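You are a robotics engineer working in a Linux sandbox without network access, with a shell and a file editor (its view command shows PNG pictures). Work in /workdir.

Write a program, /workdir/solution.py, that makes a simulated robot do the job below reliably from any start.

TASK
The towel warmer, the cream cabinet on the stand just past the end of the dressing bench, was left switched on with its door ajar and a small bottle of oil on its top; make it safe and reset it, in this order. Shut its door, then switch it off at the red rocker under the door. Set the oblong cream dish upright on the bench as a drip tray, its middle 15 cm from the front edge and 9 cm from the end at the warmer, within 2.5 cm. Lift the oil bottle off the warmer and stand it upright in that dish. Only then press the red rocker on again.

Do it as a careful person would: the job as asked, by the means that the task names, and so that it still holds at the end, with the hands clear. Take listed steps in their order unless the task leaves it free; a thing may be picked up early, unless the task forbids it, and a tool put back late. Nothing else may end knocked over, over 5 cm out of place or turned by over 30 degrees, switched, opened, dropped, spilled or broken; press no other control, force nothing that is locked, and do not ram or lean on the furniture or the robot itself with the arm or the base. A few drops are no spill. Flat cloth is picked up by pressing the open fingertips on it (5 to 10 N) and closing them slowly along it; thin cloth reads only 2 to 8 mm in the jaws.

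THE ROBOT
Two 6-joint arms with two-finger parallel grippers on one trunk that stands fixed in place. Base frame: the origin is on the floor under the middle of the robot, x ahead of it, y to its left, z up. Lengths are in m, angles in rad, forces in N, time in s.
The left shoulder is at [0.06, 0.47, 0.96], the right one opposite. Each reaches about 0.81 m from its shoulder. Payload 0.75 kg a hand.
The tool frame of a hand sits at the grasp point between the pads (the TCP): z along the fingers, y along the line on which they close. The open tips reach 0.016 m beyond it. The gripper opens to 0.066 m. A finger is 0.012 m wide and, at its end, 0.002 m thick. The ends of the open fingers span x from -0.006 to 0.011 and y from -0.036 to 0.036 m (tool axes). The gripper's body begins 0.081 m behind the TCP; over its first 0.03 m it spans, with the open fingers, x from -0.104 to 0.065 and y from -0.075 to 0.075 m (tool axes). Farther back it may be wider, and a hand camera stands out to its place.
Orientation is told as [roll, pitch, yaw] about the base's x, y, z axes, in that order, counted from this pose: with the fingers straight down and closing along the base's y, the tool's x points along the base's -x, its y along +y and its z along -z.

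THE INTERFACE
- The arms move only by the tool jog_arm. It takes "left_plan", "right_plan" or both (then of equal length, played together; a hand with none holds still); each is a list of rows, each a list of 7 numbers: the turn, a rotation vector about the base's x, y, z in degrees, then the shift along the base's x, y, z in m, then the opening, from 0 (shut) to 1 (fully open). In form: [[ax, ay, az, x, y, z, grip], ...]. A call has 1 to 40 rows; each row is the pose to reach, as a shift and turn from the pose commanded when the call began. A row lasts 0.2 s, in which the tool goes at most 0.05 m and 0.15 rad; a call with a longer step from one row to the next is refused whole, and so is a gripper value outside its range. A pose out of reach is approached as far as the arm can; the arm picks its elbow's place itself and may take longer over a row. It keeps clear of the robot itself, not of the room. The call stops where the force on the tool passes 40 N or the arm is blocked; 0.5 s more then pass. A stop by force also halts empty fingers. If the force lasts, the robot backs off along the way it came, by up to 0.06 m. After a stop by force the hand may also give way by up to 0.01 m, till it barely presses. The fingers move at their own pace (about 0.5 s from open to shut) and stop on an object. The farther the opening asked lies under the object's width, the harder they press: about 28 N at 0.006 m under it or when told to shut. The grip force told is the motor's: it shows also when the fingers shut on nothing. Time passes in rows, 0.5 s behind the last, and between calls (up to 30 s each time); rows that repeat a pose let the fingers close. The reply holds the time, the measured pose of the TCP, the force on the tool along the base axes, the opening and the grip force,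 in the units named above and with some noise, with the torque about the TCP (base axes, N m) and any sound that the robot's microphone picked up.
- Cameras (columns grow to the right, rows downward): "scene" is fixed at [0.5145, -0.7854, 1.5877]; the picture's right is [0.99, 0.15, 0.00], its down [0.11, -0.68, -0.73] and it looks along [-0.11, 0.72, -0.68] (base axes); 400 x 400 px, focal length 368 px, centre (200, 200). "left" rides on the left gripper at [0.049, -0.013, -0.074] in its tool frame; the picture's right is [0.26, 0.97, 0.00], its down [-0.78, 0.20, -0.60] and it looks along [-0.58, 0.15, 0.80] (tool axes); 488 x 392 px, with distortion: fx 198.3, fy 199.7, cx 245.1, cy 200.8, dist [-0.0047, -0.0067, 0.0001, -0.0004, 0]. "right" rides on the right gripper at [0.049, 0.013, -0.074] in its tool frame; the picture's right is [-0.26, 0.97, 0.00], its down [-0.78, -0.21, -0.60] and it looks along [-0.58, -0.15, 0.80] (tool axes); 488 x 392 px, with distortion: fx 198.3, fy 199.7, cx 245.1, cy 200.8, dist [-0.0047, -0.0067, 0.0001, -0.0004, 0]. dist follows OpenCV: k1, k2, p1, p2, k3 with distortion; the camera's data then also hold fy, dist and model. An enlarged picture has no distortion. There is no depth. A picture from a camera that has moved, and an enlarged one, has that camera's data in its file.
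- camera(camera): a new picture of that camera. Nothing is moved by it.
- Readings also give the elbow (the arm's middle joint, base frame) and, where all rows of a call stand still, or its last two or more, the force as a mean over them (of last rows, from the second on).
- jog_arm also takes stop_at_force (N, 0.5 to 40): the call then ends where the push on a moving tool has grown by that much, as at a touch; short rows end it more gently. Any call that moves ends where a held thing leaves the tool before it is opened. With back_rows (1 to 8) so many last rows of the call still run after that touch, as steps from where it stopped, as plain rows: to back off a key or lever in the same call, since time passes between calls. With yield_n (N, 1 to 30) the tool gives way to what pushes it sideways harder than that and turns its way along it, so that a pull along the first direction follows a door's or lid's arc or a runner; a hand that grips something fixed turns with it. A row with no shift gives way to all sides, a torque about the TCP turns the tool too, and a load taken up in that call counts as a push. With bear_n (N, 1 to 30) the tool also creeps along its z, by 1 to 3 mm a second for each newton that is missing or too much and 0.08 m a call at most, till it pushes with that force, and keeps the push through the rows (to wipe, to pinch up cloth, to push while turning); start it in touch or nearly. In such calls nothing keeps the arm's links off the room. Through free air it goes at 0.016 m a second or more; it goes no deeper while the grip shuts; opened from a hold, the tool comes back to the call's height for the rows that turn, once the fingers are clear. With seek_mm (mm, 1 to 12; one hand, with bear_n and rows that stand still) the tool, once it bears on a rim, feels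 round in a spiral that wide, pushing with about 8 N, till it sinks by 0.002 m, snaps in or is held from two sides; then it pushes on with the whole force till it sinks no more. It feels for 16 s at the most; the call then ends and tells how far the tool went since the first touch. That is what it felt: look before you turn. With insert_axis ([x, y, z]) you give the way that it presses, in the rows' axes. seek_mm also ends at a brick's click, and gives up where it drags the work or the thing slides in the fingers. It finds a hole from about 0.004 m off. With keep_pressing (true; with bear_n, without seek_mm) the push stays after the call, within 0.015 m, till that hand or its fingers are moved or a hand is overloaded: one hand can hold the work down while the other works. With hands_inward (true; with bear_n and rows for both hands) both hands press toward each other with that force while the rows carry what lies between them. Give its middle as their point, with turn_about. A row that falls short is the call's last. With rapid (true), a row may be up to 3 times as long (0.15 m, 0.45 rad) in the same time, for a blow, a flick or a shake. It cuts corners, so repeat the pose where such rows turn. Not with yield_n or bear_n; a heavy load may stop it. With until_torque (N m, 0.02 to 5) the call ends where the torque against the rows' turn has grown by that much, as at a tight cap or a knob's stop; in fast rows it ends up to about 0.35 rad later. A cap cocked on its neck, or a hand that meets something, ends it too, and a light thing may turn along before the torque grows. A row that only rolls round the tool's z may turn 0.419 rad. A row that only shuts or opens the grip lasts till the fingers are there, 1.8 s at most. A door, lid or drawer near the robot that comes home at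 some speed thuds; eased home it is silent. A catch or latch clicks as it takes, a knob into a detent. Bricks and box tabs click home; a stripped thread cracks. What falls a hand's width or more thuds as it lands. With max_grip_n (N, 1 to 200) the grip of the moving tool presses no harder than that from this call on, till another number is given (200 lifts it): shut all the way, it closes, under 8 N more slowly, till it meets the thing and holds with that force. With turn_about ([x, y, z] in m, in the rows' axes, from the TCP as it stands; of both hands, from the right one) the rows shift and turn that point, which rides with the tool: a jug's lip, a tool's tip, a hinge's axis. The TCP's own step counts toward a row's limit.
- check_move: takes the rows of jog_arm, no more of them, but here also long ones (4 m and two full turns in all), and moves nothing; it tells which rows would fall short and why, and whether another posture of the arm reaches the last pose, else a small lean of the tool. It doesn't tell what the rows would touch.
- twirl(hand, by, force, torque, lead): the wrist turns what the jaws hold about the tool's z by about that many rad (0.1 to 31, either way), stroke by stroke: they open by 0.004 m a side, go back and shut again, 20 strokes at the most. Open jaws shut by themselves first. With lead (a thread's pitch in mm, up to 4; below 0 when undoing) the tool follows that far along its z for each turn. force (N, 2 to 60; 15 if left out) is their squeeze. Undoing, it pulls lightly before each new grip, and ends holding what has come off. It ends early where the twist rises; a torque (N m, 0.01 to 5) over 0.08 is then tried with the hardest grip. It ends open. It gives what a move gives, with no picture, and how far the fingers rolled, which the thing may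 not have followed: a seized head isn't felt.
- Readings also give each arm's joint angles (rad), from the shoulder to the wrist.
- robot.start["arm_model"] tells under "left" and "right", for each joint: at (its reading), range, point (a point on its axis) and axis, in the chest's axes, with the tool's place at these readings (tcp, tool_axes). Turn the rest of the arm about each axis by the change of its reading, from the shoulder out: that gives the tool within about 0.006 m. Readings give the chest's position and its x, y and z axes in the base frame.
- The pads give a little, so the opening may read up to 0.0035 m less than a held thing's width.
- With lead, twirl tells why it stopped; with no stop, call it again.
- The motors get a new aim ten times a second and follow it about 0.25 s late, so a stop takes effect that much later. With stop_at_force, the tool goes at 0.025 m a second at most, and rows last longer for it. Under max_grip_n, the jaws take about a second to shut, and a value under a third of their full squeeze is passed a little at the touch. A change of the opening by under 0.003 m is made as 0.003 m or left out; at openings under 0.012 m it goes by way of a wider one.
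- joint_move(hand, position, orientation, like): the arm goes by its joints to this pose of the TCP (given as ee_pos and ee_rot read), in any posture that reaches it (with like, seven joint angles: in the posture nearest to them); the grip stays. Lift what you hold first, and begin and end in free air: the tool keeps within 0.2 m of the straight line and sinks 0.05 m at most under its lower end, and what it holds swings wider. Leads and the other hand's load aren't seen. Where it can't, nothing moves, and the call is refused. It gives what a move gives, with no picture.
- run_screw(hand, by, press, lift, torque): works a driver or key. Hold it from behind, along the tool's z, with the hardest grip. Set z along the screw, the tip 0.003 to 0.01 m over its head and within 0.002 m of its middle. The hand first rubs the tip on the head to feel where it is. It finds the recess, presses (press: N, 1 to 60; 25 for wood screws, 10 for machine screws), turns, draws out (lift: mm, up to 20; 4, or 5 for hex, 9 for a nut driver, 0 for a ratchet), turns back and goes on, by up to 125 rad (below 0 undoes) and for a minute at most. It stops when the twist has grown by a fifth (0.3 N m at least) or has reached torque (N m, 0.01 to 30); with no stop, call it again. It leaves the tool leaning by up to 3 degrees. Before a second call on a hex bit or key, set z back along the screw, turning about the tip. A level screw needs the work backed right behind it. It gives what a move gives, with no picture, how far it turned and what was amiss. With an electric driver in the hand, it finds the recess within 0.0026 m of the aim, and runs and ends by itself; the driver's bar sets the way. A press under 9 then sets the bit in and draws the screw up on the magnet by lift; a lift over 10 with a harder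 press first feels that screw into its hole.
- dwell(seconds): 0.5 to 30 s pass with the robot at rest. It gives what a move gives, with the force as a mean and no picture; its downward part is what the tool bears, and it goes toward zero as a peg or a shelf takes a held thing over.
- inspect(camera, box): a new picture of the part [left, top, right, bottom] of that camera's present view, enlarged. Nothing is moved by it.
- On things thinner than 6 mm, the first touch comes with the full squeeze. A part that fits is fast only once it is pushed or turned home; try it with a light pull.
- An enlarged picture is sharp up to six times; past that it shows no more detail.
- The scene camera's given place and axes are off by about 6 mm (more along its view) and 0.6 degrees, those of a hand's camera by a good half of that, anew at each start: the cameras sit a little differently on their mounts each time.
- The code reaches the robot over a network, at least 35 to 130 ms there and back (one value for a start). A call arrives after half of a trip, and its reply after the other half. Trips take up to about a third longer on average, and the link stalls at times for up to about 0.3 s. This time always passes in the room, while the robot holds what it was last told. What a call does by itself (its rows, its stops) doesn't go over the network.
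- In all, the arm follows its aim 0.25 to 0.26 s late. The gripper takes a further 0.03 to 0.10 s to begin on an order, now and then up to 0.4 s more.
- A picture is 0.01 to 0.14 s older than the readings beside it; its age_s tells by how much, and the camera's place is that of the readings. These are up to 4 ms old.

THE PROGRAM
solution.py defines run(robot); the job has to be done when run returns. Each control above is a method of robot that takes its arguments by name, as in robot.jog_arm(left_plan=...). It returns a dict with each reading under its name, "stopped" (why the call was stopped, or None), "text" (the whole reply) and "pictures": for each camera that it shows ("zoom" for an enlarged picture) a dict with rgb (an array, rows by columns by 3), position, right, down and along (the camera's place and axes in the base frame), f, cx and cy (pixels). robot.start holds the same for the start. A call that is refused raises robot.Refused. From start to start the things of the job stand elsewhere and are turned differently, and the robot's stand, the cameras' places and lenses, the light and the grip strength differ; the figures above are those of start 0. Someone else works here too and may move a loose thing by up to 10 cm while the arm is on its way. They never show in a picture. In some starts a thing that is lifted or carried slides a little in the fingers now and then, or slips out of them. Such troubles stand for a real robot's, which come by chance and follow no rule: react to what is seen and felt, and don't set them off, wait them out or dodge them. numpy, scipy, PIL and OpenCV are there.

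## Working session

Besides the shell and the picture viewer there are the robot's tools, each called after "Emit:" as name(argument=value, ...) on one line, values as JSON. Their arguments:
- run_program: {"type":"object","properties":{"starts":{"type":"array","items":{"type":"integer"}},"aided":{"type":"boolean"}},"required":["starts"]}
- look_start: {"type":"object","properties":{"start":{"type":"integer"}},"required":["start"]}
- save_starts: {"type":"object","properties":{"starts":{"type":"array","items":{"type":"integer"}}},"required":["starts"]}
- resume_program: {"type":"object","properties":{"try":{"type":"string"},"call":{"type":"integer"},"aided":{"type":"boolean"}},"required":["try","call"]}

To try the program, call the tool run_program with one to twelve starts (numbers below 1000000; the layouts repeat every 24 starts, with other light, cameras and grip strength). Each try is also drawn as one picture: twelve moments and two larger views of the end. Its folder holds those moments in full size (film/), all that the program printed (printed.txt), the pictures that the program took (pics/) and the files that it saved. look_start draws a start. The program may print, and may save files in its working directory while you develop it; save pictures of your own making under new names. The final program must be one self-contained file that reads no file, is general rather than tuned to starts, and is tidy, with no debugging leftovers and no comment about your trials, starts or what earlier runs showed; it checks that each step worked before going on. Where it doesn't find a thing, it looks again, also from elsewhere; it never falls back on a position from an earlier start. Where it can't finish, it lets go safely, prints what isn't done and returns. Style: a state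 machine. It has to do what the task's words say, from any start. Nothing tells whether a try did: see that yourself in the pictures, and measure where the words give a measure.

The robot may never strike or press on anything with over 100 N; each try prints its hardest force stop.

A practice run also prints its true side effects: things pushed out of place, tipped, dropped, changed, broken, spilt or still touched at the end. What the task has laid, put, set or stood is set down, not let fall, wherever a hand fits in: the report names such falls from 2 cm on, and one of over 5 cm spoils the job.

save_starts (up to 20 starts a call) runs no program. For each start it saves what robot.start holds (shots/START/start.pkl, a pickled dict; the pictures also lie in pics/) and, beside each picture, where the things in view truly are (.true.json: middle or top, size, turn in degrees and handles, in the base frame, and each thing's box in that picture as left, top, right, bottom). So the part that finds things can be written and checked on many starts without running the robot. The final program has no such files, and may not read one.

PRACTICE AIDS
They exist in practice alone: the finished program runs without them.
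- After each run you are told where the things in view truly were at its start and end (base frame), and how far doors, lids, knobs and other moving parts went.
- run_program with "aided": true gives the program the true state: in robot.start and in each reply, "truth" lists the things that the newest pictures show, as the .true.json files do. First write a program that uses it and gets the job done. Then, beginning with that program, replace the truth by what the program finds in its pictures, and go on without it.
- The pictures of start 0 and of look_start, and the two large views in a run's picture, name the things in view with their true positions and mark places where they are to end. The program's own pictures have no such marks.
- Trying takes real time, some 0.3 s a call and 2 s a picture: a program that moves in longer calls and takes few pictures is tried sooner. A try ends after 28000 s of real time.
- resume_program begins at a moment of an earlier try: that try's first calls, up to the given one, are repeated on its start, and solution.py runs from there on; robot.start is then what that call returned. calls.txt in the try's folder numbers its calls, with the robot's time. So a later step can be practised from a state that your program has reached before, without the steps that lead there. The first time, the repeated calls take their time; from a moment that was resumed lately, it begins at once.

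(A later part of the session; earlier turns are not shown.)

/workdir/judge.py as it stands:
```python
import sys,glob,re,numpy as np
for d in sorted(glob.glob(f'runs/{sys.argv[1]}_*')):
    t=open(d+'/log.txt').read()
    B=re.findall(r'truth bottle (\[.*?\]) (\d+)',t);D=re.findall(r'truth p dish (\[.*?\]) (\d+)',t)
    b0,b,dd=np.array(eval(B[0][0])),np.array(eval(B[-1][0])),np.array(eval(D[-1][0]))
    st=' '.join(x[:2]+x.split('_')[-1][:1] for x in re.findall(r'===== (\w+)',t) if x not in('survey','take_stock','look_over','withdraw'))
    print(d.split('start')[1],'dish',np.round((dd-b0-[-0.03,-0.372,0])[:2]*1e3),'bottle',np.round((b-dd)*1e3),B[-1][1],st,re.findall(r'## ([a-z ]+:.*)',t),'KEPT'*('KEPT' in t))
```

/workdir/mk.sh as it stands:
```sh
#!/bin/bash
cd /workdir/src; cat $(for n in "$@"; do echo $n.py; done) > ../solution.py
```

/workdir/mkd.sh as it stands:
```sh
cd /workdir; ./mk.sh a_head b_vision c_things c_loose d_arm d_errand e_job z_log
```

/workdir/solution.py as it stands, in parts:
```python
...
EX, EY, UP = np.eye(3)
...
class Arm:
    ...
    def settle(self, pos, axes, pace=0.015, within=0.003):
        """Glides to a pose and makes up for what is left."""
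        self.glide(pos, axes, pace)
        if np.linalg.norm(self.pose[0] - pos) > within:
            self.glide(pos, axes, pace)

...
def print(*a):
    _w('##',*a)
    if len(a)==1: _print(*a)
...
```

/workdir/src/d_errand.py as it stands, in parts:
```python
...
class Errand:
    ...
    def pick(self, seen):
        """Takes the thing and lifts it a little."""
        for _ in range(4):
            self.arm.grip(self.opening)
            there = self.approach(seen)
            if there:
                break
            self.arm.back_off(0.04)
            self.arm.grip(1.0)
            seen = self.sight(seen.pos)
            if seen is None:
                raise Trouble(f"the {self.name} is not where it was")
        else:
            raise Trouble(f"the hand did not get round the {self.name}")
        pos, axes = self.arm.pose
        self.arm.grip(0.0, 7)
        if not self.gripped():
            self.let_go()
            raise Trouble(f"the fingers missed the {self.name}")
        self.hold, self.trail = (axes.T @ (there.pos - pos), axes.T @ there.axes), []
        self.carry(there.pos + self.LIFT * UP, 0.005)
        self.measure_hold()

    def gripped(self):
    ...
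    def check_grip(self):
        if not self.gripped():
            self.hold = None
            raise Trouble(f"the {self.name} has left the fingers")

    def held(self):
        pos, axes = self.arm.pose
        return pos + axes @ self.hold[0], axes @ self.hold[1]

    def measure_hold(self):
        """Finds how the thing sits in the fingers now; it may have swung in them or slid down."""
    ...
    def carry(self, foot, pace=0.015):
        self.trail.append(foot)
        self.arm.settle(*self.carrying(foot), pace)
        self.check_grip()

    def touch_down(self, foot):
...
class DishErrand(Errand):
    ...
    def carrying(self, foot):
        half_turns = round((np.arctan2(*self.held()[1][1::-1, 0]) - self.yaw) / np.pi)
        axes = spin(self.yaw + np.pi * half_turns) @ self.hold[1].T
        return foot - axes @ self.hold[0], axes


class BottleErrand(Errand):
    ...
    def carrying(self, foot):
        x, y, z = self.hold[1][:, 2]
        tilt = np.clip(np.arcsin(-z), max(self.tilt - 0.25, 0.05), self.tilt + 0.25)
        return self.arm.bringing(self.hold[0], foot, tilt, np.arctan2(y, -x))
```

Emit:
run_program(starts=[78,27,10,37,85,86,87,88,89,90,91,92], aided=true)

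```text
start 78: the program ran to its end; ended at 300 s after 268 calls; force stops 0; side effects: none; picture: runs/028_start78/film.png
truly, at the start (base frame, m): towel warmer door middle [0.538, 0.343, 0.999], turned to 25.0 degrees (shut 0.0, open 110.0); soap dish middle [0.558, -0.358, 0.862], turned 180.0 degrees; dressing bench top top [0.89, -0.81, 0.85], turned -180.0 degrees; oil dropper bottle middle [0.68, 0.24, 1.18], turned 180.0 degrees; lid middle [0.68, 0.24, 1.214], turned -180.0 degrees
truly, at the end (base frame, m): towel warmer door middle [0.627, 0.329, 0.999], turned to 0.0 degrees (shut 0.0, open 110.0); towel warmer switch middle [0.628, 0.18, 0.834], turned to 7.0 degrees (shut -7.0, open 7.0); soap dish middle [0.652, -0.14, 0.862], turned -178.0 degrees; oil dropper bottle middle [0.652, -0.143, 0.899], turned 143.0 degrees
truly, parts that move: towel warmer door turns from 0 (shut) to 110 (open) degrees: 25 at the start, 0 to 25 on the way, 0 at the end; towel warmer switch turns from -7 (shut) to 7 (open) degrees: 7 at the start, -7 to 7 on the way, 7 at the end; bench top left drawer slides from 0 (shut) to 430 (open) mm: 0 at the start, 0 to 0 on the way, 0 at the end
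stand the bottle: the right arm was stopped in row 4 (right hand): the held thing left the tool; the commanded pose is now the measured one
take stock: the bottle has left the fingers
done

start 27: the program ran to its end; ended at 256 s after 236 calls; force stops 0; side effects: none; picture: runs/028_start27/film.png
truly, at the start (base frame, m): towel warmer door middle [0.388, 0.293, 0.999], turned to 25.0 degrees (shut 0.0, open 110.0); soap dish middle [0.417, -0.188, 0.862], turned 180.0 degrees; oil dropper bottle middle [0.53, 0.19, 1.18], turned 180.0 degrees; lid middle [0.53, 0.19, 1.214], turned -180.0 degrees
truly, at the end (base frame, m): towel warmer door middle [0.477, 0.279, 0.999], turned to 0.0 degrees (shut 0.0, open 110.0); towel warmer switch middle [0.478, 0.13, 0.834], turned to 7.0 degrees (shut -7.0, open 7.0); soap dish middle [0.5, -0.182, 0.862], turned 180.0 degrees; oil dropper bottle middle [0.501, -0.184, 0.899], turned 139.0 degrees
truly, parts that move: towel warmer door turns from 0 (shut) to 110 (open) degrees: 25 at the start, 0 to 25 on the way, 0 at the end; towel warmer switch turns from -7 (shut) to 7 (open) degrees: 7 at the start, -7 to 7 on the way, 7 at the end; bench top left drawer slides from 0 (shut) to 430 (open) mm: 0 at the start, 0 to 0 on the way, 0 at the end
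done

start 10: the program ran to its end; ended at 263 s after 243 calls; force stops 0; side effects: none; picture: runs/028_start10/film.png
truly, at the start (base frame, m): towel warmer door middle [0.388, 0.293, 0.999], turned to 25.0 degrees (shut 0.0, open 110.0); soap dish middle [0.412, -0.208, 0.862], turned 180.0 degrees; oil dropper bottle middle [0.53, 0.19, 1.18], turned 180.0 degrees; lid middle [0.53, 0.19, 1.214], turned -180.0 degrees; rubber duck middle [0.633, -0.51, 0.888], turned -140.0 degrees
truly, at the end (base frame, m): towel warmer door middle [0.477, 0.279, 0.999], turned to 0.0 degrees (shut 0.0, open 110.0); towel warmer switch middle [0.478, 0.13, 0.834], turned to 7.0 degrees (shut -7.0, open 7.0); soap dish middle [0.497, -0.182, 0.862], turned -179.0 degrees; oil dropper bottle middle [0.497, -0.182, 0.899], turned 138.0 degrees
truly, parts that move: towel warmer door turns from 0 (shut) to 110 (open) degrees: 25 at the start, 0 to 25 on the way, 0 at the end; towel warmer switch turns from -7 (shut) to 7 (open) degrees: 7 at the start, -7 to 7 on the way, 7 at the end; bench top left drawer slides from 0 (shut) to 430 (open) mm: 0 at the start, 0 to 0 on the way, 0 at the end
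done

start 37: the program ran to its end; ended at 249 s after 231 calls; force stops 0; side effects: none; picture: runs/028_start37/film.png
truly, at the start (base frame, m): towel warmer door middle [0.388, 0.293, 0.999], turned to 25.0 degrees (shut 0.0, open 110.0); soap dish middle [0.458, -0.288, 0.862], turned 180.0 degrees; oil dropper bottle middle [0.53, 0.19, 1.18], turned 180.0 degrees; lid middle [0.53, 0.19, 1.214], turned -180.0 degrees
truly, at the end (base frame, m): towel warmer door middle [0.477, 0.279, 0.999], turned to 0.0 degrees (shut 0.0, open 110.0); towel warmer switch middle [0.478, 0.13, 0.834], turned to 7.0 degrees (shut -7.0, open 7.0); soap dish middle [0.506, -0.184, 0.862], turned -180.0 degrees; oil dropper bottle middle [0.507, -0.185, 0.899], turned 138.0 degrees
truly, parts that move: towel warmer door turns from 0 (shut) to 110 (open) degrees: 25 at the start, 0 to 25 on the way, 0 at the end; towel warmer switch turns from -7 (shut) to 7 (open) degrees: 7 at the start, -7 to 7 on the way, 7 at the end; bench top left drawer slides from 0 (shut) to 430 (open) mm: 0 at the start, 0 to 0 on the way, 0 at the end
done

start 85: the program ran to its end; ended at 281 s after 259 calls; force stops 0; side effects: none; picture: runs/028_start85/film.png
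truly, at the start (base frame, m): towel warmer door middle [0.388, 0.293, 0.999], turned to 25.0 degrees (shut 0.0, open 110.0); soap dish middle [0.458, -0.288, 0.862], turned 180.0 degrees; oil dropper bottle middle [0.53, 0.19, 1.18], turned 180.0 degrees; lid middle [0.53, 0.19, 1.214], turned -180.0 degrees
truly, at the end (base frame, m): towel warmer door middle [0.477, 0.279, 0.999], turned to 0.0 degrees (shut 0.0, open 110.0); towel warmer switch middle [0.478, 0.13, 0.834], turned to 7.0 degrees (shut -7.0, open 7.0); soap dish middle [0.506, -0.184, 0.862], turned 180.0 degrees; oil dropper bottle middle [0.506, -0.184, 0.899], turned 141.0 degrees
truly, parts that move: towel warmer door turns from 0 (shut) to 110 (open) degrees: 25 at the start, 0 to 25 on the way, 0 at the end; towel warmer switch turns from -7 (shut) to 7 (open) degrees: 7 at the start, -7 to 7 on the way, 7 at the end; bench top left drawer slides from 0 (shut) to 430 (open) mm: 0 at the start, 0 to 0 on the way, 0 at the end
done

start 86: the program ran to its end; ended at 272 s after 245 calls; force stops 0; side effects: none; picture: runs/028_start86/film.png
truly, at the start (base frame, m): towel warmer door middle [0.438, 0.443, 0.999], turned to 25.0 degrees (shut 0.0, open 110.0); soap dish middle [0.604, -0.256, 0.862], turned 180.0 degrees; dressing bench top top [0.79, -0.71, 0.85], turned -180.0 degrees; oil dropper bottle middle [0.58, 0.34, 1.18], turned 180.0 degrees; lid middle [0.58, 0.34, 1.214], turned -180.0 degrees
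truly, at the end (base frame, m): towel warmer door middle [0.527, 0.429, 0.999], turned to 0.0 degrees (shut 0.0, open 110.0); towel warmer switch middle [0.528, 0.28, 0.834], turned to 7.0 degrees (shut -7.0, open 7.0); soap dish middle [0.555, -0.037, 0.862], turned -180.0 degrees; oil dropper bottle middle [0.554, -0.036, 0.899], turned 135.0 degrees
truly, parts that move: towel warmer door turns from 0 (shut) to 110 (open) degrees: 25 at the start, 0 to 25 on the way, 0 at the end; towel warmer switch turns from -7 (shut) to 7 (open) degrees: 7 at the start, -7 to 7 on the way, 7 at the end; bench top left drawer slides from 0 (shut) to 430 (open) mm: 0 at the start, 0 to 0 on the way, 0 at the end
done

start 87: the program ran to its end; ended at 267 s after 241 calls; force stops 0; side effects: none; picture: runs/028_start87/film.png
truly, at the start (base frame, m): towel warmer door middle [0.488, 0.393, 0.999], turned to 25.0 degrees (shut 0.0, open 110.0); soap dish middle [0.662, -0.259, 0.862], turned 180.0 degrees; dressing bench top top [0.84, -0.76, 0.85], turned -180.0 degrees; oil dropper bottle middle [0.63, 0.29, 1.18], turned 180.0 degrees; lid middle [0.63, 0.29, 1.214], turned -180.0 degrees
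truly, at the end (base frame, m): towel warmer door middle [0.577, 0.379, 0.999], turned to 0.0 degrees (shut 0.0, open 110.0); towel warmer switch middle [0.578, 0.23, 0.834], turned to 7.0 degrees (shut -7.0, open 7.0); soap dish middle [0.603, -0.081, 0.862], turned 180.0 degrees; oil dropper bottle middle [0.602, -0.081, 0.899], turned 150.0 degrees
truly, parts that move: towel warmer door turns from 0 (shut) to 110 (open) degrees: 25 at the start, 0 to 25 on the way, 0 at the end; towel warmer switch turns from -7 (shut) to 7 (open) degrees: 7 at the start, -7 to 7 on the way, 7 at the end; bench top left drawer slides from 0 (shut) to 430 (open) mm: 0 at the start, 0 to 0 on the way, 0 at the end
done

start 88: the program ran to its end; ended at 255 s after 232 calls; force stops 0; side effects: none; picture: runs/028_start88/film.png
truly, at the start (base frame, m): towel warmer door middle [0.488, 0.393, 0.999], turned to 25.0 degrees (shut 0.0, open 110.0); soap dish middle [0.564, -0.273, 0.862], turned 180.0 degrees; dressing bench top top [0.84, -0.76, 0.85], turned -180.0 degrees; oil dropper bottle middle [0.63, 0.29, 1.18], turned 180.0 degrees; lid middle [0.63, 0.29, 1.214], turned -180.0 degrees
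truly, at the end (base frame, m): towel warmer door middle [0.577, 0.379, 0.999], turned to 0.0 degrees (shut 0.0, open 110.0); towel warmer switch middle [0.578, 0.23, 0.834], turned to 7.0 degrees (shut -7.0, open 7.0); soap dish middle [0.602, -0.085, 0.862], turned 180.0 degrees; oil dropper bottle middle [0.604, -0.085, 0.899], turned 141.0 degrees
truly, parts that move: towel warmer door turns from 0 (shut) to 110 (open) degrees: 25 at the start, 0 to 25 on the way, 0 at the end; towel warmer switch turns from -7 (shut) to 7 (open) degrees: 7 at the start, -7 to 7 on the way, 7 at the end; bench top left drawer slides from 0 (shut) to 430 (open) mm: 0 at the start, 0 to 0 on the way, 0 at the end
done

start 89: the program ran to its end; ended at 279 s after 261 calls; force stops 0; side effects: none; picture: runs/028_start89/film.png
truly, at the start (base frame, m): towel warmer door middle [0.538, 0.343, 0.999], turned to 25.0 degrees (shut 0.0, open 110.0); soap dish middle [0.591, -0.193, 0.862], turned 180.0 degrees; dressing bench top top [0.89, -0.81, 0.85], turned -180.0 degrees; oil dropper bottle middle [0.68, 0.24, 1.18], turned 180.0 degrees; lid middle [0.68, 0.24, 1.214], turned -180.0 degrees
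truly, at the end (base frame, m): towel warmer door middle [0.627, 0.329, 0.999], turned to 0.0 degrees (shut 0.0, open 110.0); towel warmer switch middle [0.628, 0.18, 0.834], turned to 7.0 degrees (shut -7.0, open 7.0); soap dish middle [0.653, -0.137, 0.862], turned -180.0 degrees; oil dropper bottle middle [0.652, -0.135, 0.899], turned 149.0 degrees
truly, parts that move: towel warmer door turns from 0 (shut) to 110 (open) degrees: 25 at the start, 0 to 25 on the way, 0 at the end; towel warmer switch turns from -7 (shut) to 7 (open) degrees: 7 at the start, -7 to 7 on the way, 7 at the end; bench top left drawer slides from 0 (shut) to 430 (open) mm: 0 at the start, 0 to 0 on the way, 0 at the end
done

start 90: the program ran to its end; ended at 255 s after 231 calls; force stops 0; side effects: none; picture: runs/028_start90/film.png
truly, at the start (base frame, m): towel warmer door middle [0.438, 0.343, 0.999], turned to 25.0 degrees (shut 0.0, open 110.0); soap dish middle [0.564, -0.249, 0.862], turned 180.0 degrees; dressing bench top top [0.79, -0.81, 0.85], turned -180.0 degrees; oil dropper bottle middle [0.58, 0.24, 1.18], turned 180.0 degrees; lid middle [0.58, 0.24, 1.214], turned -180.0 degrees
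truly, at the end (base frame, m): towel warmer door middle [0.527, 0.329, 0.999], turned to 0.0 degrees (shut 0.0, open 110.0); towel warmer switch middle [0.528, 0.18, 0.834], turned to 7.0 degrees (shut -7.0, open 7.0); soap dish middle [0.552, -0.133, 0.862], turned -179.0 degrees; oil dropper bottle middle [0.553, -0.134, 0.899], turned 140.0 degrees
truly, parts that move: towel warmer door turns from 0 (shut) to 110 (open) degrees: 25 at the start, 0 to 25 on the way, 0 at the end; towel warmer switch turns from -7 (shut) to 7 (open) degrees: 7 at the start, -7 to 7 on the way, 7 at the end; bench top left drawer slides from 0 (shut) to 430 (open) mm: 0 at the start, 0 to 0 on the way, 0 at the end
done

start 91: the program ran to its end; ended at 277 s after 234 calls; force stops 0; side effects: none; picture: runs/028_start91/film.png
truly, at the start (base frame, m): towel warmer door middle [0.438, 0.343, 0.999], turned to 25.0 degrees (shut 0.0, open 110.0); soap dish middle [0.501, -0.315, 0.862], turned 180.0 degrees; dressing bench top top [0.79, -0.81, 0.85], turned -180.0 degrees; oil dropper bottle middle [0.58, 0.24, 1.18], turned 180.0 degrees; lid middle [0.58, 0.24, 1.214], turned -180.0 degrees
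truly, at the end (base frame, m): towel warmer door middle [0.527, 0.329, 0.999], turned to 0.0 degrees (shut 0.0, open 110.0); towel warmer switch middle [0.528, 0.18, 0.834], turned to 7.0 degrees (shut -7.0, open 7.0); soap dish middle [0.554, -0.132, 0.862], turned -179.0 degrees; oil dropper bottle middle [0.555, -0.132, 0.899], turned 140.0 degrees
truly, parts that move: towel warmer door turns from 0 (shut) to 110 (open) degrees: 25 at the start, 0 to 25 on the way, 0 at the end; towel warmer switch turns from -7 (shut) to 7 (open) degrees: 7 at the start, -7 to 7 on the way, 7 at the end; bench top left drawer slides from 0 (shut) to 430 (open) mm: 0 at the start, 0 to 0 on the way, 0 at the end
done

start 92: the program ran to its end; ended at 252 s after 227 calls; force stops 0; side effects: none; picture: runs/028_start92/film.png
truly, at the start (base frame, m): towel warmer door middle [0.538, 0.293, 0.999], turned to 25.0 degrees (shut 0.0, open 110.0); soap dish middle [0.693, -0.356, 0.862], turned 180.0 degrees; dressing bench top top [0.89, -0.86, 0.85], turned -180.0 degrees; oil dropper bottle middle [0.68, 0.19, 1.18], turned 180.0 degrees
truly, at the end (base frame, m): towel warmer door middle [0.627, 0.279, 0.999], turned to 0.0 degrees (shut 0.0, open 110.0); towel warmer switch middle [0.628, 0.13, 0.834], turned to 7.0 degrees (shut -7.0, open 7.0); soap dish middle [0.654, -0.185, 0.862], turned 180.0 degrees; oil dropper bottle middle [0.653, -0.186, 0.899], turned 145.0 degrees
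truly, parts that move: towel warmer door turns from 0 (shut) to 110 (open) degrees: 25 at the start, 0 to 25 on the way, 0 at the end; towel warmer switch turns from -7 (shut) to 7 (open) degrees: 7 at the start, -7 to 7 on the way, 7 at the end; bench top left drawer slides from 0 (shut) to 430 (open) mm: 0 at the start, 0 to 0 on the way, 0 at the end
done
```

```bash
cd /workdir && python judge.py 028 | cut -c1-110; grep -v "truth lid" runs/028_start78/log.txt | awk '/===== stand_bottle/{c++} c==1' | sed -n '11,30p' | cut -c1-190; cat t_sl.py; python t_sl.py 025 026 027 028 | tail -25 | cut -c1-170
```

```text
10 dish [-3.  0.] bottle [ 0.  0. 37.] 0 shd swo sed feb stb swo [] 
27 dish [-0.  0.] bottle [ 1. -2. 37.] 0 shd swo sed feb stb swo [] 
37 dish [ 6. -2.] bottle [ 1. -1. 37.] 0 shd swo sed feb stb swo [] 
78 dish [ 2. -8.] bottle [ 0. -3. 37.] 0 shd swo sed feb stb stb swo ['stand the bottle: the right arm was sto
85 dish [ 6. -2.] bottle [ 0.  0. 37.] 0 shd swo sed feb stb swo [] 
86 dish [ 5. -5.] bottle [-1.  1. 37.] 0 shd swo sed feb stb swo [] 
87 dish [3. 1.] bottle [-1.  0. 37.] 1 shd swo sed feb stb swo [] 
88 dish [ 2. -3.] bottle [ 2.  0. 37.] 1 shd swo sed feb stb swo [] 
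89 dish [ 3. -5.] bottle [-1.  2. 37.] 1 shd swo sed feb stb swo [] 
90 dish [ 2. -1.] bottle [ 1. -1. 37.] 0 shd swo sed feb stb swo [] 
91 dish [4. 0.] bottle [ 1.  0. 37.] 0 shd swo sed feb stb swo [] 
92 dish [ 4. -3.] bottle [-1. -1. 37.] 0 shd swo sed feb stb swo [] 
[165] follow bottle (array([0.5569, 0.0093, 0.7936]), -0.0, 0.8, 0.8)
[166] t=187.8 r glide p=[0.5563 0.0104 0.8606] err=[-0.9  0.6 -0.8] rot=0.1 w=0.0655 F=[-18.4, -17.2, 2.3] 
[167] follow bottle (array([0.5559, 0.0081, 0.7949]), -0.0, 1.0, 0.7)
[168] t=190.5 r grip p=[0.5576 0.0108 0.8618]  w=0.0218 F=[-12.9, -10.7, 5.8] 
      truth bottle [0.553, 0.008, 0.843] 1
[169] t=191.8 r glide p=[0.554  0.0085 0.8649] err=[ -1.9  -1.3 -15.8] rot=1.7 w=0.0199 F=[18.6, 16.4, -7.4] 
      truth bottle [0.555, 0.013, 0.857] 3
[170] t=193.2 r glide p=[0.5553 0.0126 0.8798] err=[-0.6  2.8 -0.9] rot=1.0 w=0.0199 F=[-3.6, -3.3, -10.1] 
[171] hold bottle d=[ 2.4  1.2 -0.4] turn=[-0.2 -2.4  0.3] up=[-0.02  -0.049  0.999] foot=[0.5526 0.0116 0.8124]  0.91
      truth bottle [0.556, 0.009, 0.912] 2
[172] t=196.0 r glide p=[0.5587 0.0131 0.958 ] err=[-1.1  0.7  0.8] rot=0.4 w=0.0187 F=[9.1, 8.6, -6.1] 
      truth p dish [0.65, -0.138, 0.862] 0
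      truth bottle [0.579, -0.104, 0.908] 1
[173] t=198.2 r glide p=[ 0.5831 -0.1015  0.9547] err=[-0.5 -0.3 -2.4] rot=0.7 w=0.0187 F=[19.6, 15.2, -1.1] 
[174] hold bottle d=[17.9 -0.5 15.1] turn=[ 0.2 -2.1 -0.2] up=[-0.022 -0.012  1.   ] foot=[ 0.5774 -0.1063  0.8643]  0.93
      truth p dish [0.652, -0.14, 0.862] 0
      truth bottle [0.579, -0.099, 0.89] 0
[176] t=201.1 r glide p=[ 0.614  -0.117   0.9652] err=[-39.8  18.2 -15. ] rot=4.6 w=0.0 F=[3.0, 1.0, 1.3] stopped in row 4 (right hand): the held thing left the tool; the commanded pose is n
## stand the bottle: the right arm was stopped in row 4 (right hand): the held thing left the tool; the commanded pose is now the measured one
## take stock: the bottle has left the fingers
import glob,re,numpy as np,sys
def arr(s): return np.array([float(x) for x in re.findall(r'-?\d+\.?\d*(?:e-?\d+)?',s)])
for d in sorted(sum([glob.glob(f'runs/{r}_*') for r in sys.argv[1:]],[])):
    try: L=open(d+'/log.txt').read().split('\n')
    except Exception: continue
    T={};seq=[];cur=None
    for l in L:
        m=re.match(r'\s+truth (bottle|p dish) (\[[^\]]*\]) (\S+)',l)
        if m: T[m[1]]=(arr(m[2]),m[3]);continue
        if l.startswith('====='): st=l[6:]
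        m=re.match(r'\[(\d+)\] t=(\S+) (\w) (glide|feel|grip) p=(\[[^\]]*\]).* w=(\S+)',l)
        if m:
            w=float(m[6]);k='bottle' if .012<w<.026 else 'p dish' if .0015<w<.01 else None
            if k and k in T and st in('set_dish','fetch_bottle','stand_bottle'):
                if cur is None: cur=[st];seq.append(cur)
                cur.append((int(m[1]),(T[k][0]-arr(m[5]))*1e3,int(T[k][1]),w))
            else:
                if cur is not None and 'left the tool' in l: cur.append('LEFT')
                cur=None
    for c in seq:
        v=[x for x in c[1:] if x!='LEFT'];z=np.array([x[1][2] for x in v]);t=[x[2] for x in v];w=[x[3] for x in v]
        if np.ptp(z)>3.5 or max(t)>4 or 'LEFT' in c or np.ptp(w)>.0008: print(d[5:],c[0],v[0][0],'dz',(z-z[0]).round().astype(int).tolist(),'tilt',t,'w',sorted(set(w)),'LEFT'*('LEFT' in c))
025_start1012 stand_bottle 224 dz [0, 0, -2, -2, -3, -2, -2, -2, -1] tilt [12, 8, 8, 1, 0, 0, 1, 0, 1] w [0.019, 0.0192] 
025_start61 set_dish 90 dz [0, -1, -1, -6, -4, -4, -3] tilt [0, 1, 2, 3, 0, 1, 1] w [0.0032] 
025_start61 stand_bottle 177 dz [0, 0, -1, 1, -1, -3, -1, -1, -2, -2] tilt [2, 1, 2, 1, 1, 1, 1, 1, 1, 1] w [0.0188] 
026_start63 set_dish 83 dz [0, -2, -1, 1, 2, 1, 0, 0] tilt [0, 2, 2, 1, 2, 1, 1, 1] w [0.0032] 
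026_start64 fetch_bottle 120 dz [0, 0, 0, 1, 0, 0, -1, -2, -1, -1] tilt [1, 3, 5, 1, 1, 1, 1, 0, 1, 1] w [0.0196, 0.0199] 
026_start68 set_dish 85 dz [0, -2, -1, -7, -7, -7, -5, -5] tilt [0, 1, 1, 2, 2, 0, 1, 0] w [0.0033] 
026_start68 stand_bottle 165 dz [0, -2, -2, -1, -2, -2, -3, -2, -2, -2] tilt [0, 1, 1, 0, 0, 1, 1, 1, 1, 0] w [0.0198, 0.0221] 
026_start72 stand_bottle 165 dz [0, -2, -1, -1, -2, -3, -3, -3, -4, -3] tilt [1, 1, 1, 0, 1, 0, 1, 1, 1, 0] w [0.019, 0.0235] 
026_start73 fetch_bottle 122 dz [0, 0, -1, -8, -10, -9, -9, -9, -10, -10] tilt [1, 0, 1, 7, 1, 5, 0, 1, 0, 1] w [0.0193] 
026_start74 fetch_bottle 121 dz [0, 0, 3, 4, 3, 3, 3, 3, 4, 3, 2] tilt [1, 0, 0, 1, 1, 1, 1, 1, 0, 1, 1] w [0.0195] 
027_start77 fetch_bottle 123 dz [0, 0, 0, 0, 0, -1, -1, -2, -1, -2, -1] tilt [0, 1, 4, 5, 3, 3, 4, 4, 4, 4, 4] w [0.0193] 
027_start79 fetch_bottle 122 dz [0, -1, 0, -2, -1, -1, -1, -1, -2, 0] tilt [0, 1, 1, 5, 6, 5, 5, 5, 5, 5] w [0.0202] 
027_start79 stand_bottle 163 dz [0, 0, 0, 1, 2, 3, 3, 1, 2, 1] tilt [0, 1, 0, 9, 8, 10, 1, 1, 0, 1] w [0.0192, 0.0194] 
027_start81 set_dish 85 dz [0, -1, -1, -10, -8, -7, -8] tilt [0, 2, 1, 3, 0, 1, 0] w [0.0032, 0.0034] 
028_start10 set_dish 84 dz [0, -1, -1, -6, -6, -4, -5, -5] tilt [0, 3, 2, 2, 2, 1, 1, 0] w [0.0034] 
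028_start27 set_dish 85 dz [0, -2, -1, -5, -6, -5, -5, -4] tilt [0, 2, 2, 2, 2, 1, 1, 0] w [0.0032] 
028_start78 stand_bottle 168 dz [0, 0, -1, -24, -25] tilt [0, 1, 3, 2, 1] w [0.0187, 0.0199, 0.0218] LEFT
028_start86 fetch_bottle 122 dz [0, -5, -5, -6, -5, -5, -5, -5, -5, -5, -4] tilt [1, 0, 5, 6, 5, 5, 1, 1, 1, 5, 5] w [0.0196, 0.0199] 
028_start87 set_dish 90 dz [0, -1, 0, 2, 0, 1, 2, 2] tilt [0, 2, 2, 1, 1, 1, 1, 0] w [0.0032] 
028_start87 stand_bottle 174 dz [0, -1, -1, 0, -2, -4, -3, -4, -4] tilt [0, 3, 4, 1, 1, 2, 0, 0, 1] w [0.0188, 0.0206, 0.0208, 0.021, 0.0212] 
028_start91 set_dish 83 dz [0, -1, -7, -6, -6, -5] tilt [0, 2, 2, 1, 1, 0] w [0.0032] 
028_start92 stand_bottle 161 dz [0, -1, -1, -1, -1, 0, -2, -1, -1, -2] tilt [0, 1, 1, 2, 2, 1, 1, 0, 0, 1] w [0.0232, 0.0235, 0.024] 
```

```bash
cd /workdir && python - <<'EOF'
def sub(f,a,b,n=1):
    s=open(f).read();assert s.count(a)>=1,(f,a);open(f,'w').write(s.replace(a,b,n))
sub('src/d_errand.py','''        self.trail.append(foot)
        self.arm.settle(*self.carrying(foot), pace)
        self.check_grip()
''','''        """Brings the thing to a place, and raises it again if it has slid down on the way."""
        self.trail.append(foot)
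        for _ in range(2):
            self.arm.settle(*self.carrying(foot), pace)
            self.check_grip()
            self.measure_hold()
            if self.held()[0][2] > foot[2] - 0.007:
                break
''')
sub('src/d_errand.py','''        self.carry(there.pos + self.LIFT * UP, 0.005)
        self.measure_hold()
''','''        self.carry(there.pos + self.LIFT * UP, 0.005)
''')
s=open('src/e_job.py').read()
import re
s,n=re.subn(r'( +errand\.carry\(.*\)\n) +errand\.measure_hold\(\)\n',r'\1',s);print(n)
open('src/e_job.py','w').write(s)
EOF
cat > src/z_blind.py <<'EOF'

_fd,_fb=find_dish,find_bottle
def find_dish(view,*a): return None if view.rgb.shape[0]>700 else _fd(view,*a)
def find_bottle(view,*a): return None if view.rgb.shape[0]>700 else _fb(view,*a)
EOF
./mk.sh a_head b_vision c_things c_loose d_arm d_errand e_job z_log z_blind; python -c "import ast;ast.parse(open('/workdir/solution.py').read())"; tail -4 solution.py | cut -c1-80
```

```text
4

_fd,_fb=find_dish,find_bottle
def find_dish(view,*a): return None if view.rgb.shape[0]>700 else _fd(view,*a)
def find_bottle(view,*a): return None if view.rgb.shape[0]>700 else _fb(view,*a)
```

Emit:
run_program(starts=[72,75,77,68], aided=true)

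```text
start 72: the program ran to its end; ended at 526 s after 376 calls; force stops 0; side effects: none; picture: runs/029_start72/film.png
truly, at the start (base frame, m): towel warmer door middle [0.488, 0.293, 0.999], turned to 25.0 degrees (shut 0.0, open 110.0); soap dish middle [0.593, -0.429, 0.862], turned 180.0 degrees; oil dropper bottle middle [0.63, 0.19, 1.18], turned 180.0 degrees; lid middle [0.63, 0.19, 1.214], turned -180.0 degrees
truly, at the end (base frame, m): towel warmer door middle [0.577, 0.279, 0.999], turned to 0.0 degrees (shut 0.0, open 110.0); towel warmer switch middle [0.578, 0.13, 0.834], turned to 7.0 degrees (shut -7.0, open 7.0); soap dish middle [0.603, -0.202, 0.862], turned 179.0 degrees; dressing bench top top [0.84, -0.86, 0.85], turned -180.0 degrees; oil dropper bottle middle [0.604, -0.202, 0.899], turned 131.0 degrees
truly, parts that move: towel warmer door turns from 0 (shut) to 110 (open) degrees: 25 at the start, 0 to 25 on the way, 0 at the end; towel warmer switch turns from -7 (shut) to 7 (open) degrees: 7 at the start, -7 to 7 on the way, 7 at the end; bench top left drawer slides from 0 (shut) to 430 (open) mm: 0 at the start, 0 to 0 on the way, 0 at the end
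done

start 75: the program ran to its end; ended at 584 s after 462 calls; force stops 0; side effects: none; picture: runs/029_start75/film.png
truly, at the start (base frame, m): towel warmer door middle [0.388, 0.293, 0.999], turned to 25.0 degrees (shut 0.0, open 110.0); soap dish middle [0.417, -0.188, 0.862], turned 180.0 degrees; oil dropper bottle middle [0.53, 0.19, 1.18], turned 180.0 degrees; lid middle [0.53, 0.19, 1.214], turned -180.0 degrees
truly, at the end (base frame, m): towel warmer door middle [0.477, 0.279, 0.999], turned to 0.0 degrees (shut 0.0, open 110.0); towel warmer switch middle [0.478, 0.13, 0.834], turned to 7.0 degrees (shut -7.0, open 7.0); soap dish middle [0.502, -0.188, 0.862], turned 180.0 degrees; oil dropper bottle middle [0.503, -0.189, 0.899], turned 138.0 degrees
truly, parts that move: towel warmer door turns from 0 (shut) to 110 (open) degrees: 25 at the start, 0 to 25 on the way, 0 at the end; towel warmer switch turns from -7 (shut) to 7 (open) degrees: 7 at the start, -7 to 7 on the way, 7 at the end; bench top left drawer slides from 0 (shut) to 430 (open) mm: 0 at the start, 0 to 0 on the way, 0 at the end
stand the bottle: the hand did not get round the bottle
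done

start 77: the program ran to its end; ended at 513 s after 387 calls; force stops 0; side effects: none; picture: runs/029_start77/film.png
truly, at the start (base frame, m): towel warmer door middle [0.438, 0.443, 0.999], turned to 25.0 degrees (shut 0.0, open 110.0); soap dish middle [0.602, -0.167, 0.862], turned 180.0 degrees; dressing bench top top [0.79, -0.71, 0.85], turned -180.0 degrees; oil dropper bottle middle [0.58, 0.34, 1.18], turned 180.0 degrees; lid middle [0.58, 0.34, 1.214], turned -180.0 degrees
truly, at the end (base frame, m): towel warmer door middle [0.527, 0.429, 0.999], turned to 0.0 degrees (shut 0.0, open 110.0); towel warmer switch middle [0.528, 0.28, 0.834], turned to 7.0 degrees (shut -7.0, open 7.0); soap dish middle [0.555, -0.04, 0.862], turned 179.0 degrees; oil dropper bottle middle [0.555, -0.042, 0.899], turned 138.0 degrees
truly, parts that move: towel warmer door turns from 0 (shut) to 110 (open) degrees: 25 at the start, 0 to 25 on the way, 0 at the end; towel warmer switch turns from -7 (shut) to 7 (open) degrees: 7 at the start, -7 to 7 on the way, 7 at the end; bench top left drawer slides from 0 (shut) to 430 (open) mm: 0 at the start, 0 to 0 on the way, 0 at the end
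done

start 68: the program ran to its end; ended at 486 s after 363 calls; force stops 0; side effects: none; picture: runs/029_start68/film.png
truly, at the start (base frame, m): towel warmer door middle [0.538, 0.293, 0.999], turned to 25.0 degrees (shut 0.0, open 110.0); soap dish middle [0.693, -0.356, 0.862], turned 180.0 degrees; dressing bench top top [0.89, -0.86, 0.85], turned -180.0 degrees; oil dropper bottle middle [0.68, 0.19, 1.18], turned 180.0 degrees
truly, at the end (base frame, m): towel warmer door middle [0.627, 0.279, 0.999], turned to 0.0 degrees (shut 0.0, open 110.0); towel warmer switch middle [0.628, 0.13, 0.834], turned to 7.0 degrees (shut -7.0, open 7.0); soap dish middle [0.653, -0.187, 0.862], turned 180.0 degrees; oil dropper bottle middle [0.652, -0.188, 0.899], turned 136.0 degrees
truly, parts that move: towel warmer door turns from 0 (shut) to 110 (open) degrees: 25 at the start, 0 to 25 on the way, 0 at the end; towel warmer switch turns from -7 (shut) to 7 (open) degrees: 7 at the start, -7 to 7 on the way, 7 at the end; bench top left drawer slides from 0 (shut) to 430 (open) mm: 0 at the start, 0 to 0 on the way, 0 at the end
done
```

```bash
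cd /workdir; ./mkd.sh; grep -v "truth lid\|_play" runs/029_start75/log.txt | awk '/===== stand_bottle/{c++} c==1' | grep -v "look right\| grip " | sed -n '1,32p' | cut -c1-135
```

```text
===== stand_bottle
[257] t=333.3 r glide p=[ 0.384  -0.0767  0.9462] err=[-3.   0.7  1.3] rot=0.2 w=0.0658 F=[-9.1, -10.3, -0.3] 
[258] t=334.1 r glide p=[ 0.3887 -0.0759  0.9456] err=[1.7 1.4 0.6] rot=0.4 w=0.0658 F=[-10.6, -11.2, -2.5] 
[259] sight bottle (array([ 0.4172, -0.0319,  0.7987]), -0.0, 0.9, 1.1)
[261] t=337.4 r glide p=[ 0.401  -0.0573  0.9051] err=[ 1.1 -3.8 -1.9] rot=0.5 w=0.0658 F=[-6.9, -11.2, 2.1] 
[262] follow bottle (array([ 0.4165, -0.0321,  0.8002]), -0.0, 0.94, 1.2)
[263] t=338.7 r glide p=[ 0.4086 -0.0419  0.8884] err=[-0.3  0.1  1. ] rot=0.5 w=0.0658 F=[-7.5, -12.3, 3.2] 
[264] follow bottle (array([ 0.4159, -0.0325,  0.8008]), -0.0, 0.88, 1.2)
[265] t=340.3 r glide p=[ 0.4176 -0.0304  0.8681] err=[ 0.3  1.  -0.5] rot=0.3 w=0.0658 F=[-8.3, -12.3, 3.8] 
[266] follow bottle None
[267] t=342.6 r glide p=[ 0.4021 -0.0476  0.896 ] err=[-0.7  1.  -4.5] rot=0.7 w=0.0658 F=[9.9, 13.0, -5.6] 
[269] t=344.9 r glide p=[ 0.3833 -0.0723  0.9416] err=[-0.4  0.7 -3.5] rot=0.4 w=0.0658 F=[9.1, 11.1, -2.0] 
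[270] sight bottle (array([ 0.4173, -0.0325,  0.7989]), -0.0, 0.96, 1.1)
[272] t=348.5 r glide p=[ 0.3993 -0.0549  0.9086] err=[-0.6 -0.8  1.5] rot=0.3 w=0.0658 F=[-8.1, -9.7, 2.2] 
[273] follow bottle (array([ 0.4168, -0.0325,  0.8001]), -0.0, 0.94, 1.1)
[274] t=349.7 r glide p=[ 0.4101 -0.0424  0.8871] err=[ 1.  -0.1 -0.3] rot=0.4 w=0.0658 F=[-8.4, -11.2, 1.9] 
[275] follow bottle (array([ 0.4161, -0.0329,  0.8013]), -0.0, 0.88, 1.1)
[276] t=351.2 r glide p=[ 0.4178 -0.0308  0.869 ] err=[ 0.3  0.9 -0.1] rot=0.8 w=0.0658 F=[-8.2, -11.2, 3.1] 
[277] follow bottle None
[278] t=353.7 r glide p=[ 0.4031 -0.0491  0.9013] err=[ 0.2 -0.1 -0.1] rot=0.1 w=0.0658 F=[10.7, 11.4, -4.7] 
[280] t=356.0 r glide p=[ 0.3844 -0.0738  0.9434] err=[ 0.6 -0.3 -1.8] rot=0.3 w=0.0658 F=[9.5, 12.1, -3.3] 
[281] sight bottle (array([ 0.4176, -0.0324,  0.7988]), -0.0, 0.9, 1.0)
[283] t=359.6 r glide p=[ 0.3986 -0.0563  0.9055] err=[-1.5 -2.2 -1.6] rot=0.1 w=0.0658 F=[-8.4, -9.8, 2.7] 
[284] follow bottle (array([ 0.4168, -0.0328,  0.8005]), -0.0, 0.92, 1.0)
[285] t=360.9 r glide p=[ 0.4092 -0.042   0.8877] err=[ 0.2  0.7 -0.1] rot=0.3 w=0.0658 F=[-7.7, -10.2, 2.8] 
[286] follow bottle (array([ 0.4165, -0.033 ,  0.8011]), -0.0, 0.88, 1.0)
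[287] t=362.3 r glide p=[ 0.4179 -0.0309  0.8704] err=[0.2 1.  1.5] rot=0.3 w=0.0658 F=[-7.7, -10.6, 2.2] 
[288] follow bottle None
[289] t=364.6 r glide p=[ 0.4032 -0.0492  0.9044] err=[ 0.1 -0.1  1.5] rot=0.7 w=0.0658 F=[10.9, 11.3, -4.0] 
[291] t=367.0 r glide p=[ 0.3848 -0.0733  0.9464] err=[0.7 0.2 1.2] rot=0.3 w=0.0658 F=[8.3, 11.3, -3.1] 
[292] sight bottle (array([ 0.4176, -0.0323,  0.7984]), -0.0, 0.94, 1.0)
[294] t=370.8 r glide p=[ 0.4002 -0.0535  0.9053] err=[ 0.   0.5 -1.3] rot=0.4 w=0.0658 F=[-7.8, -9.6, 1.5] 
```

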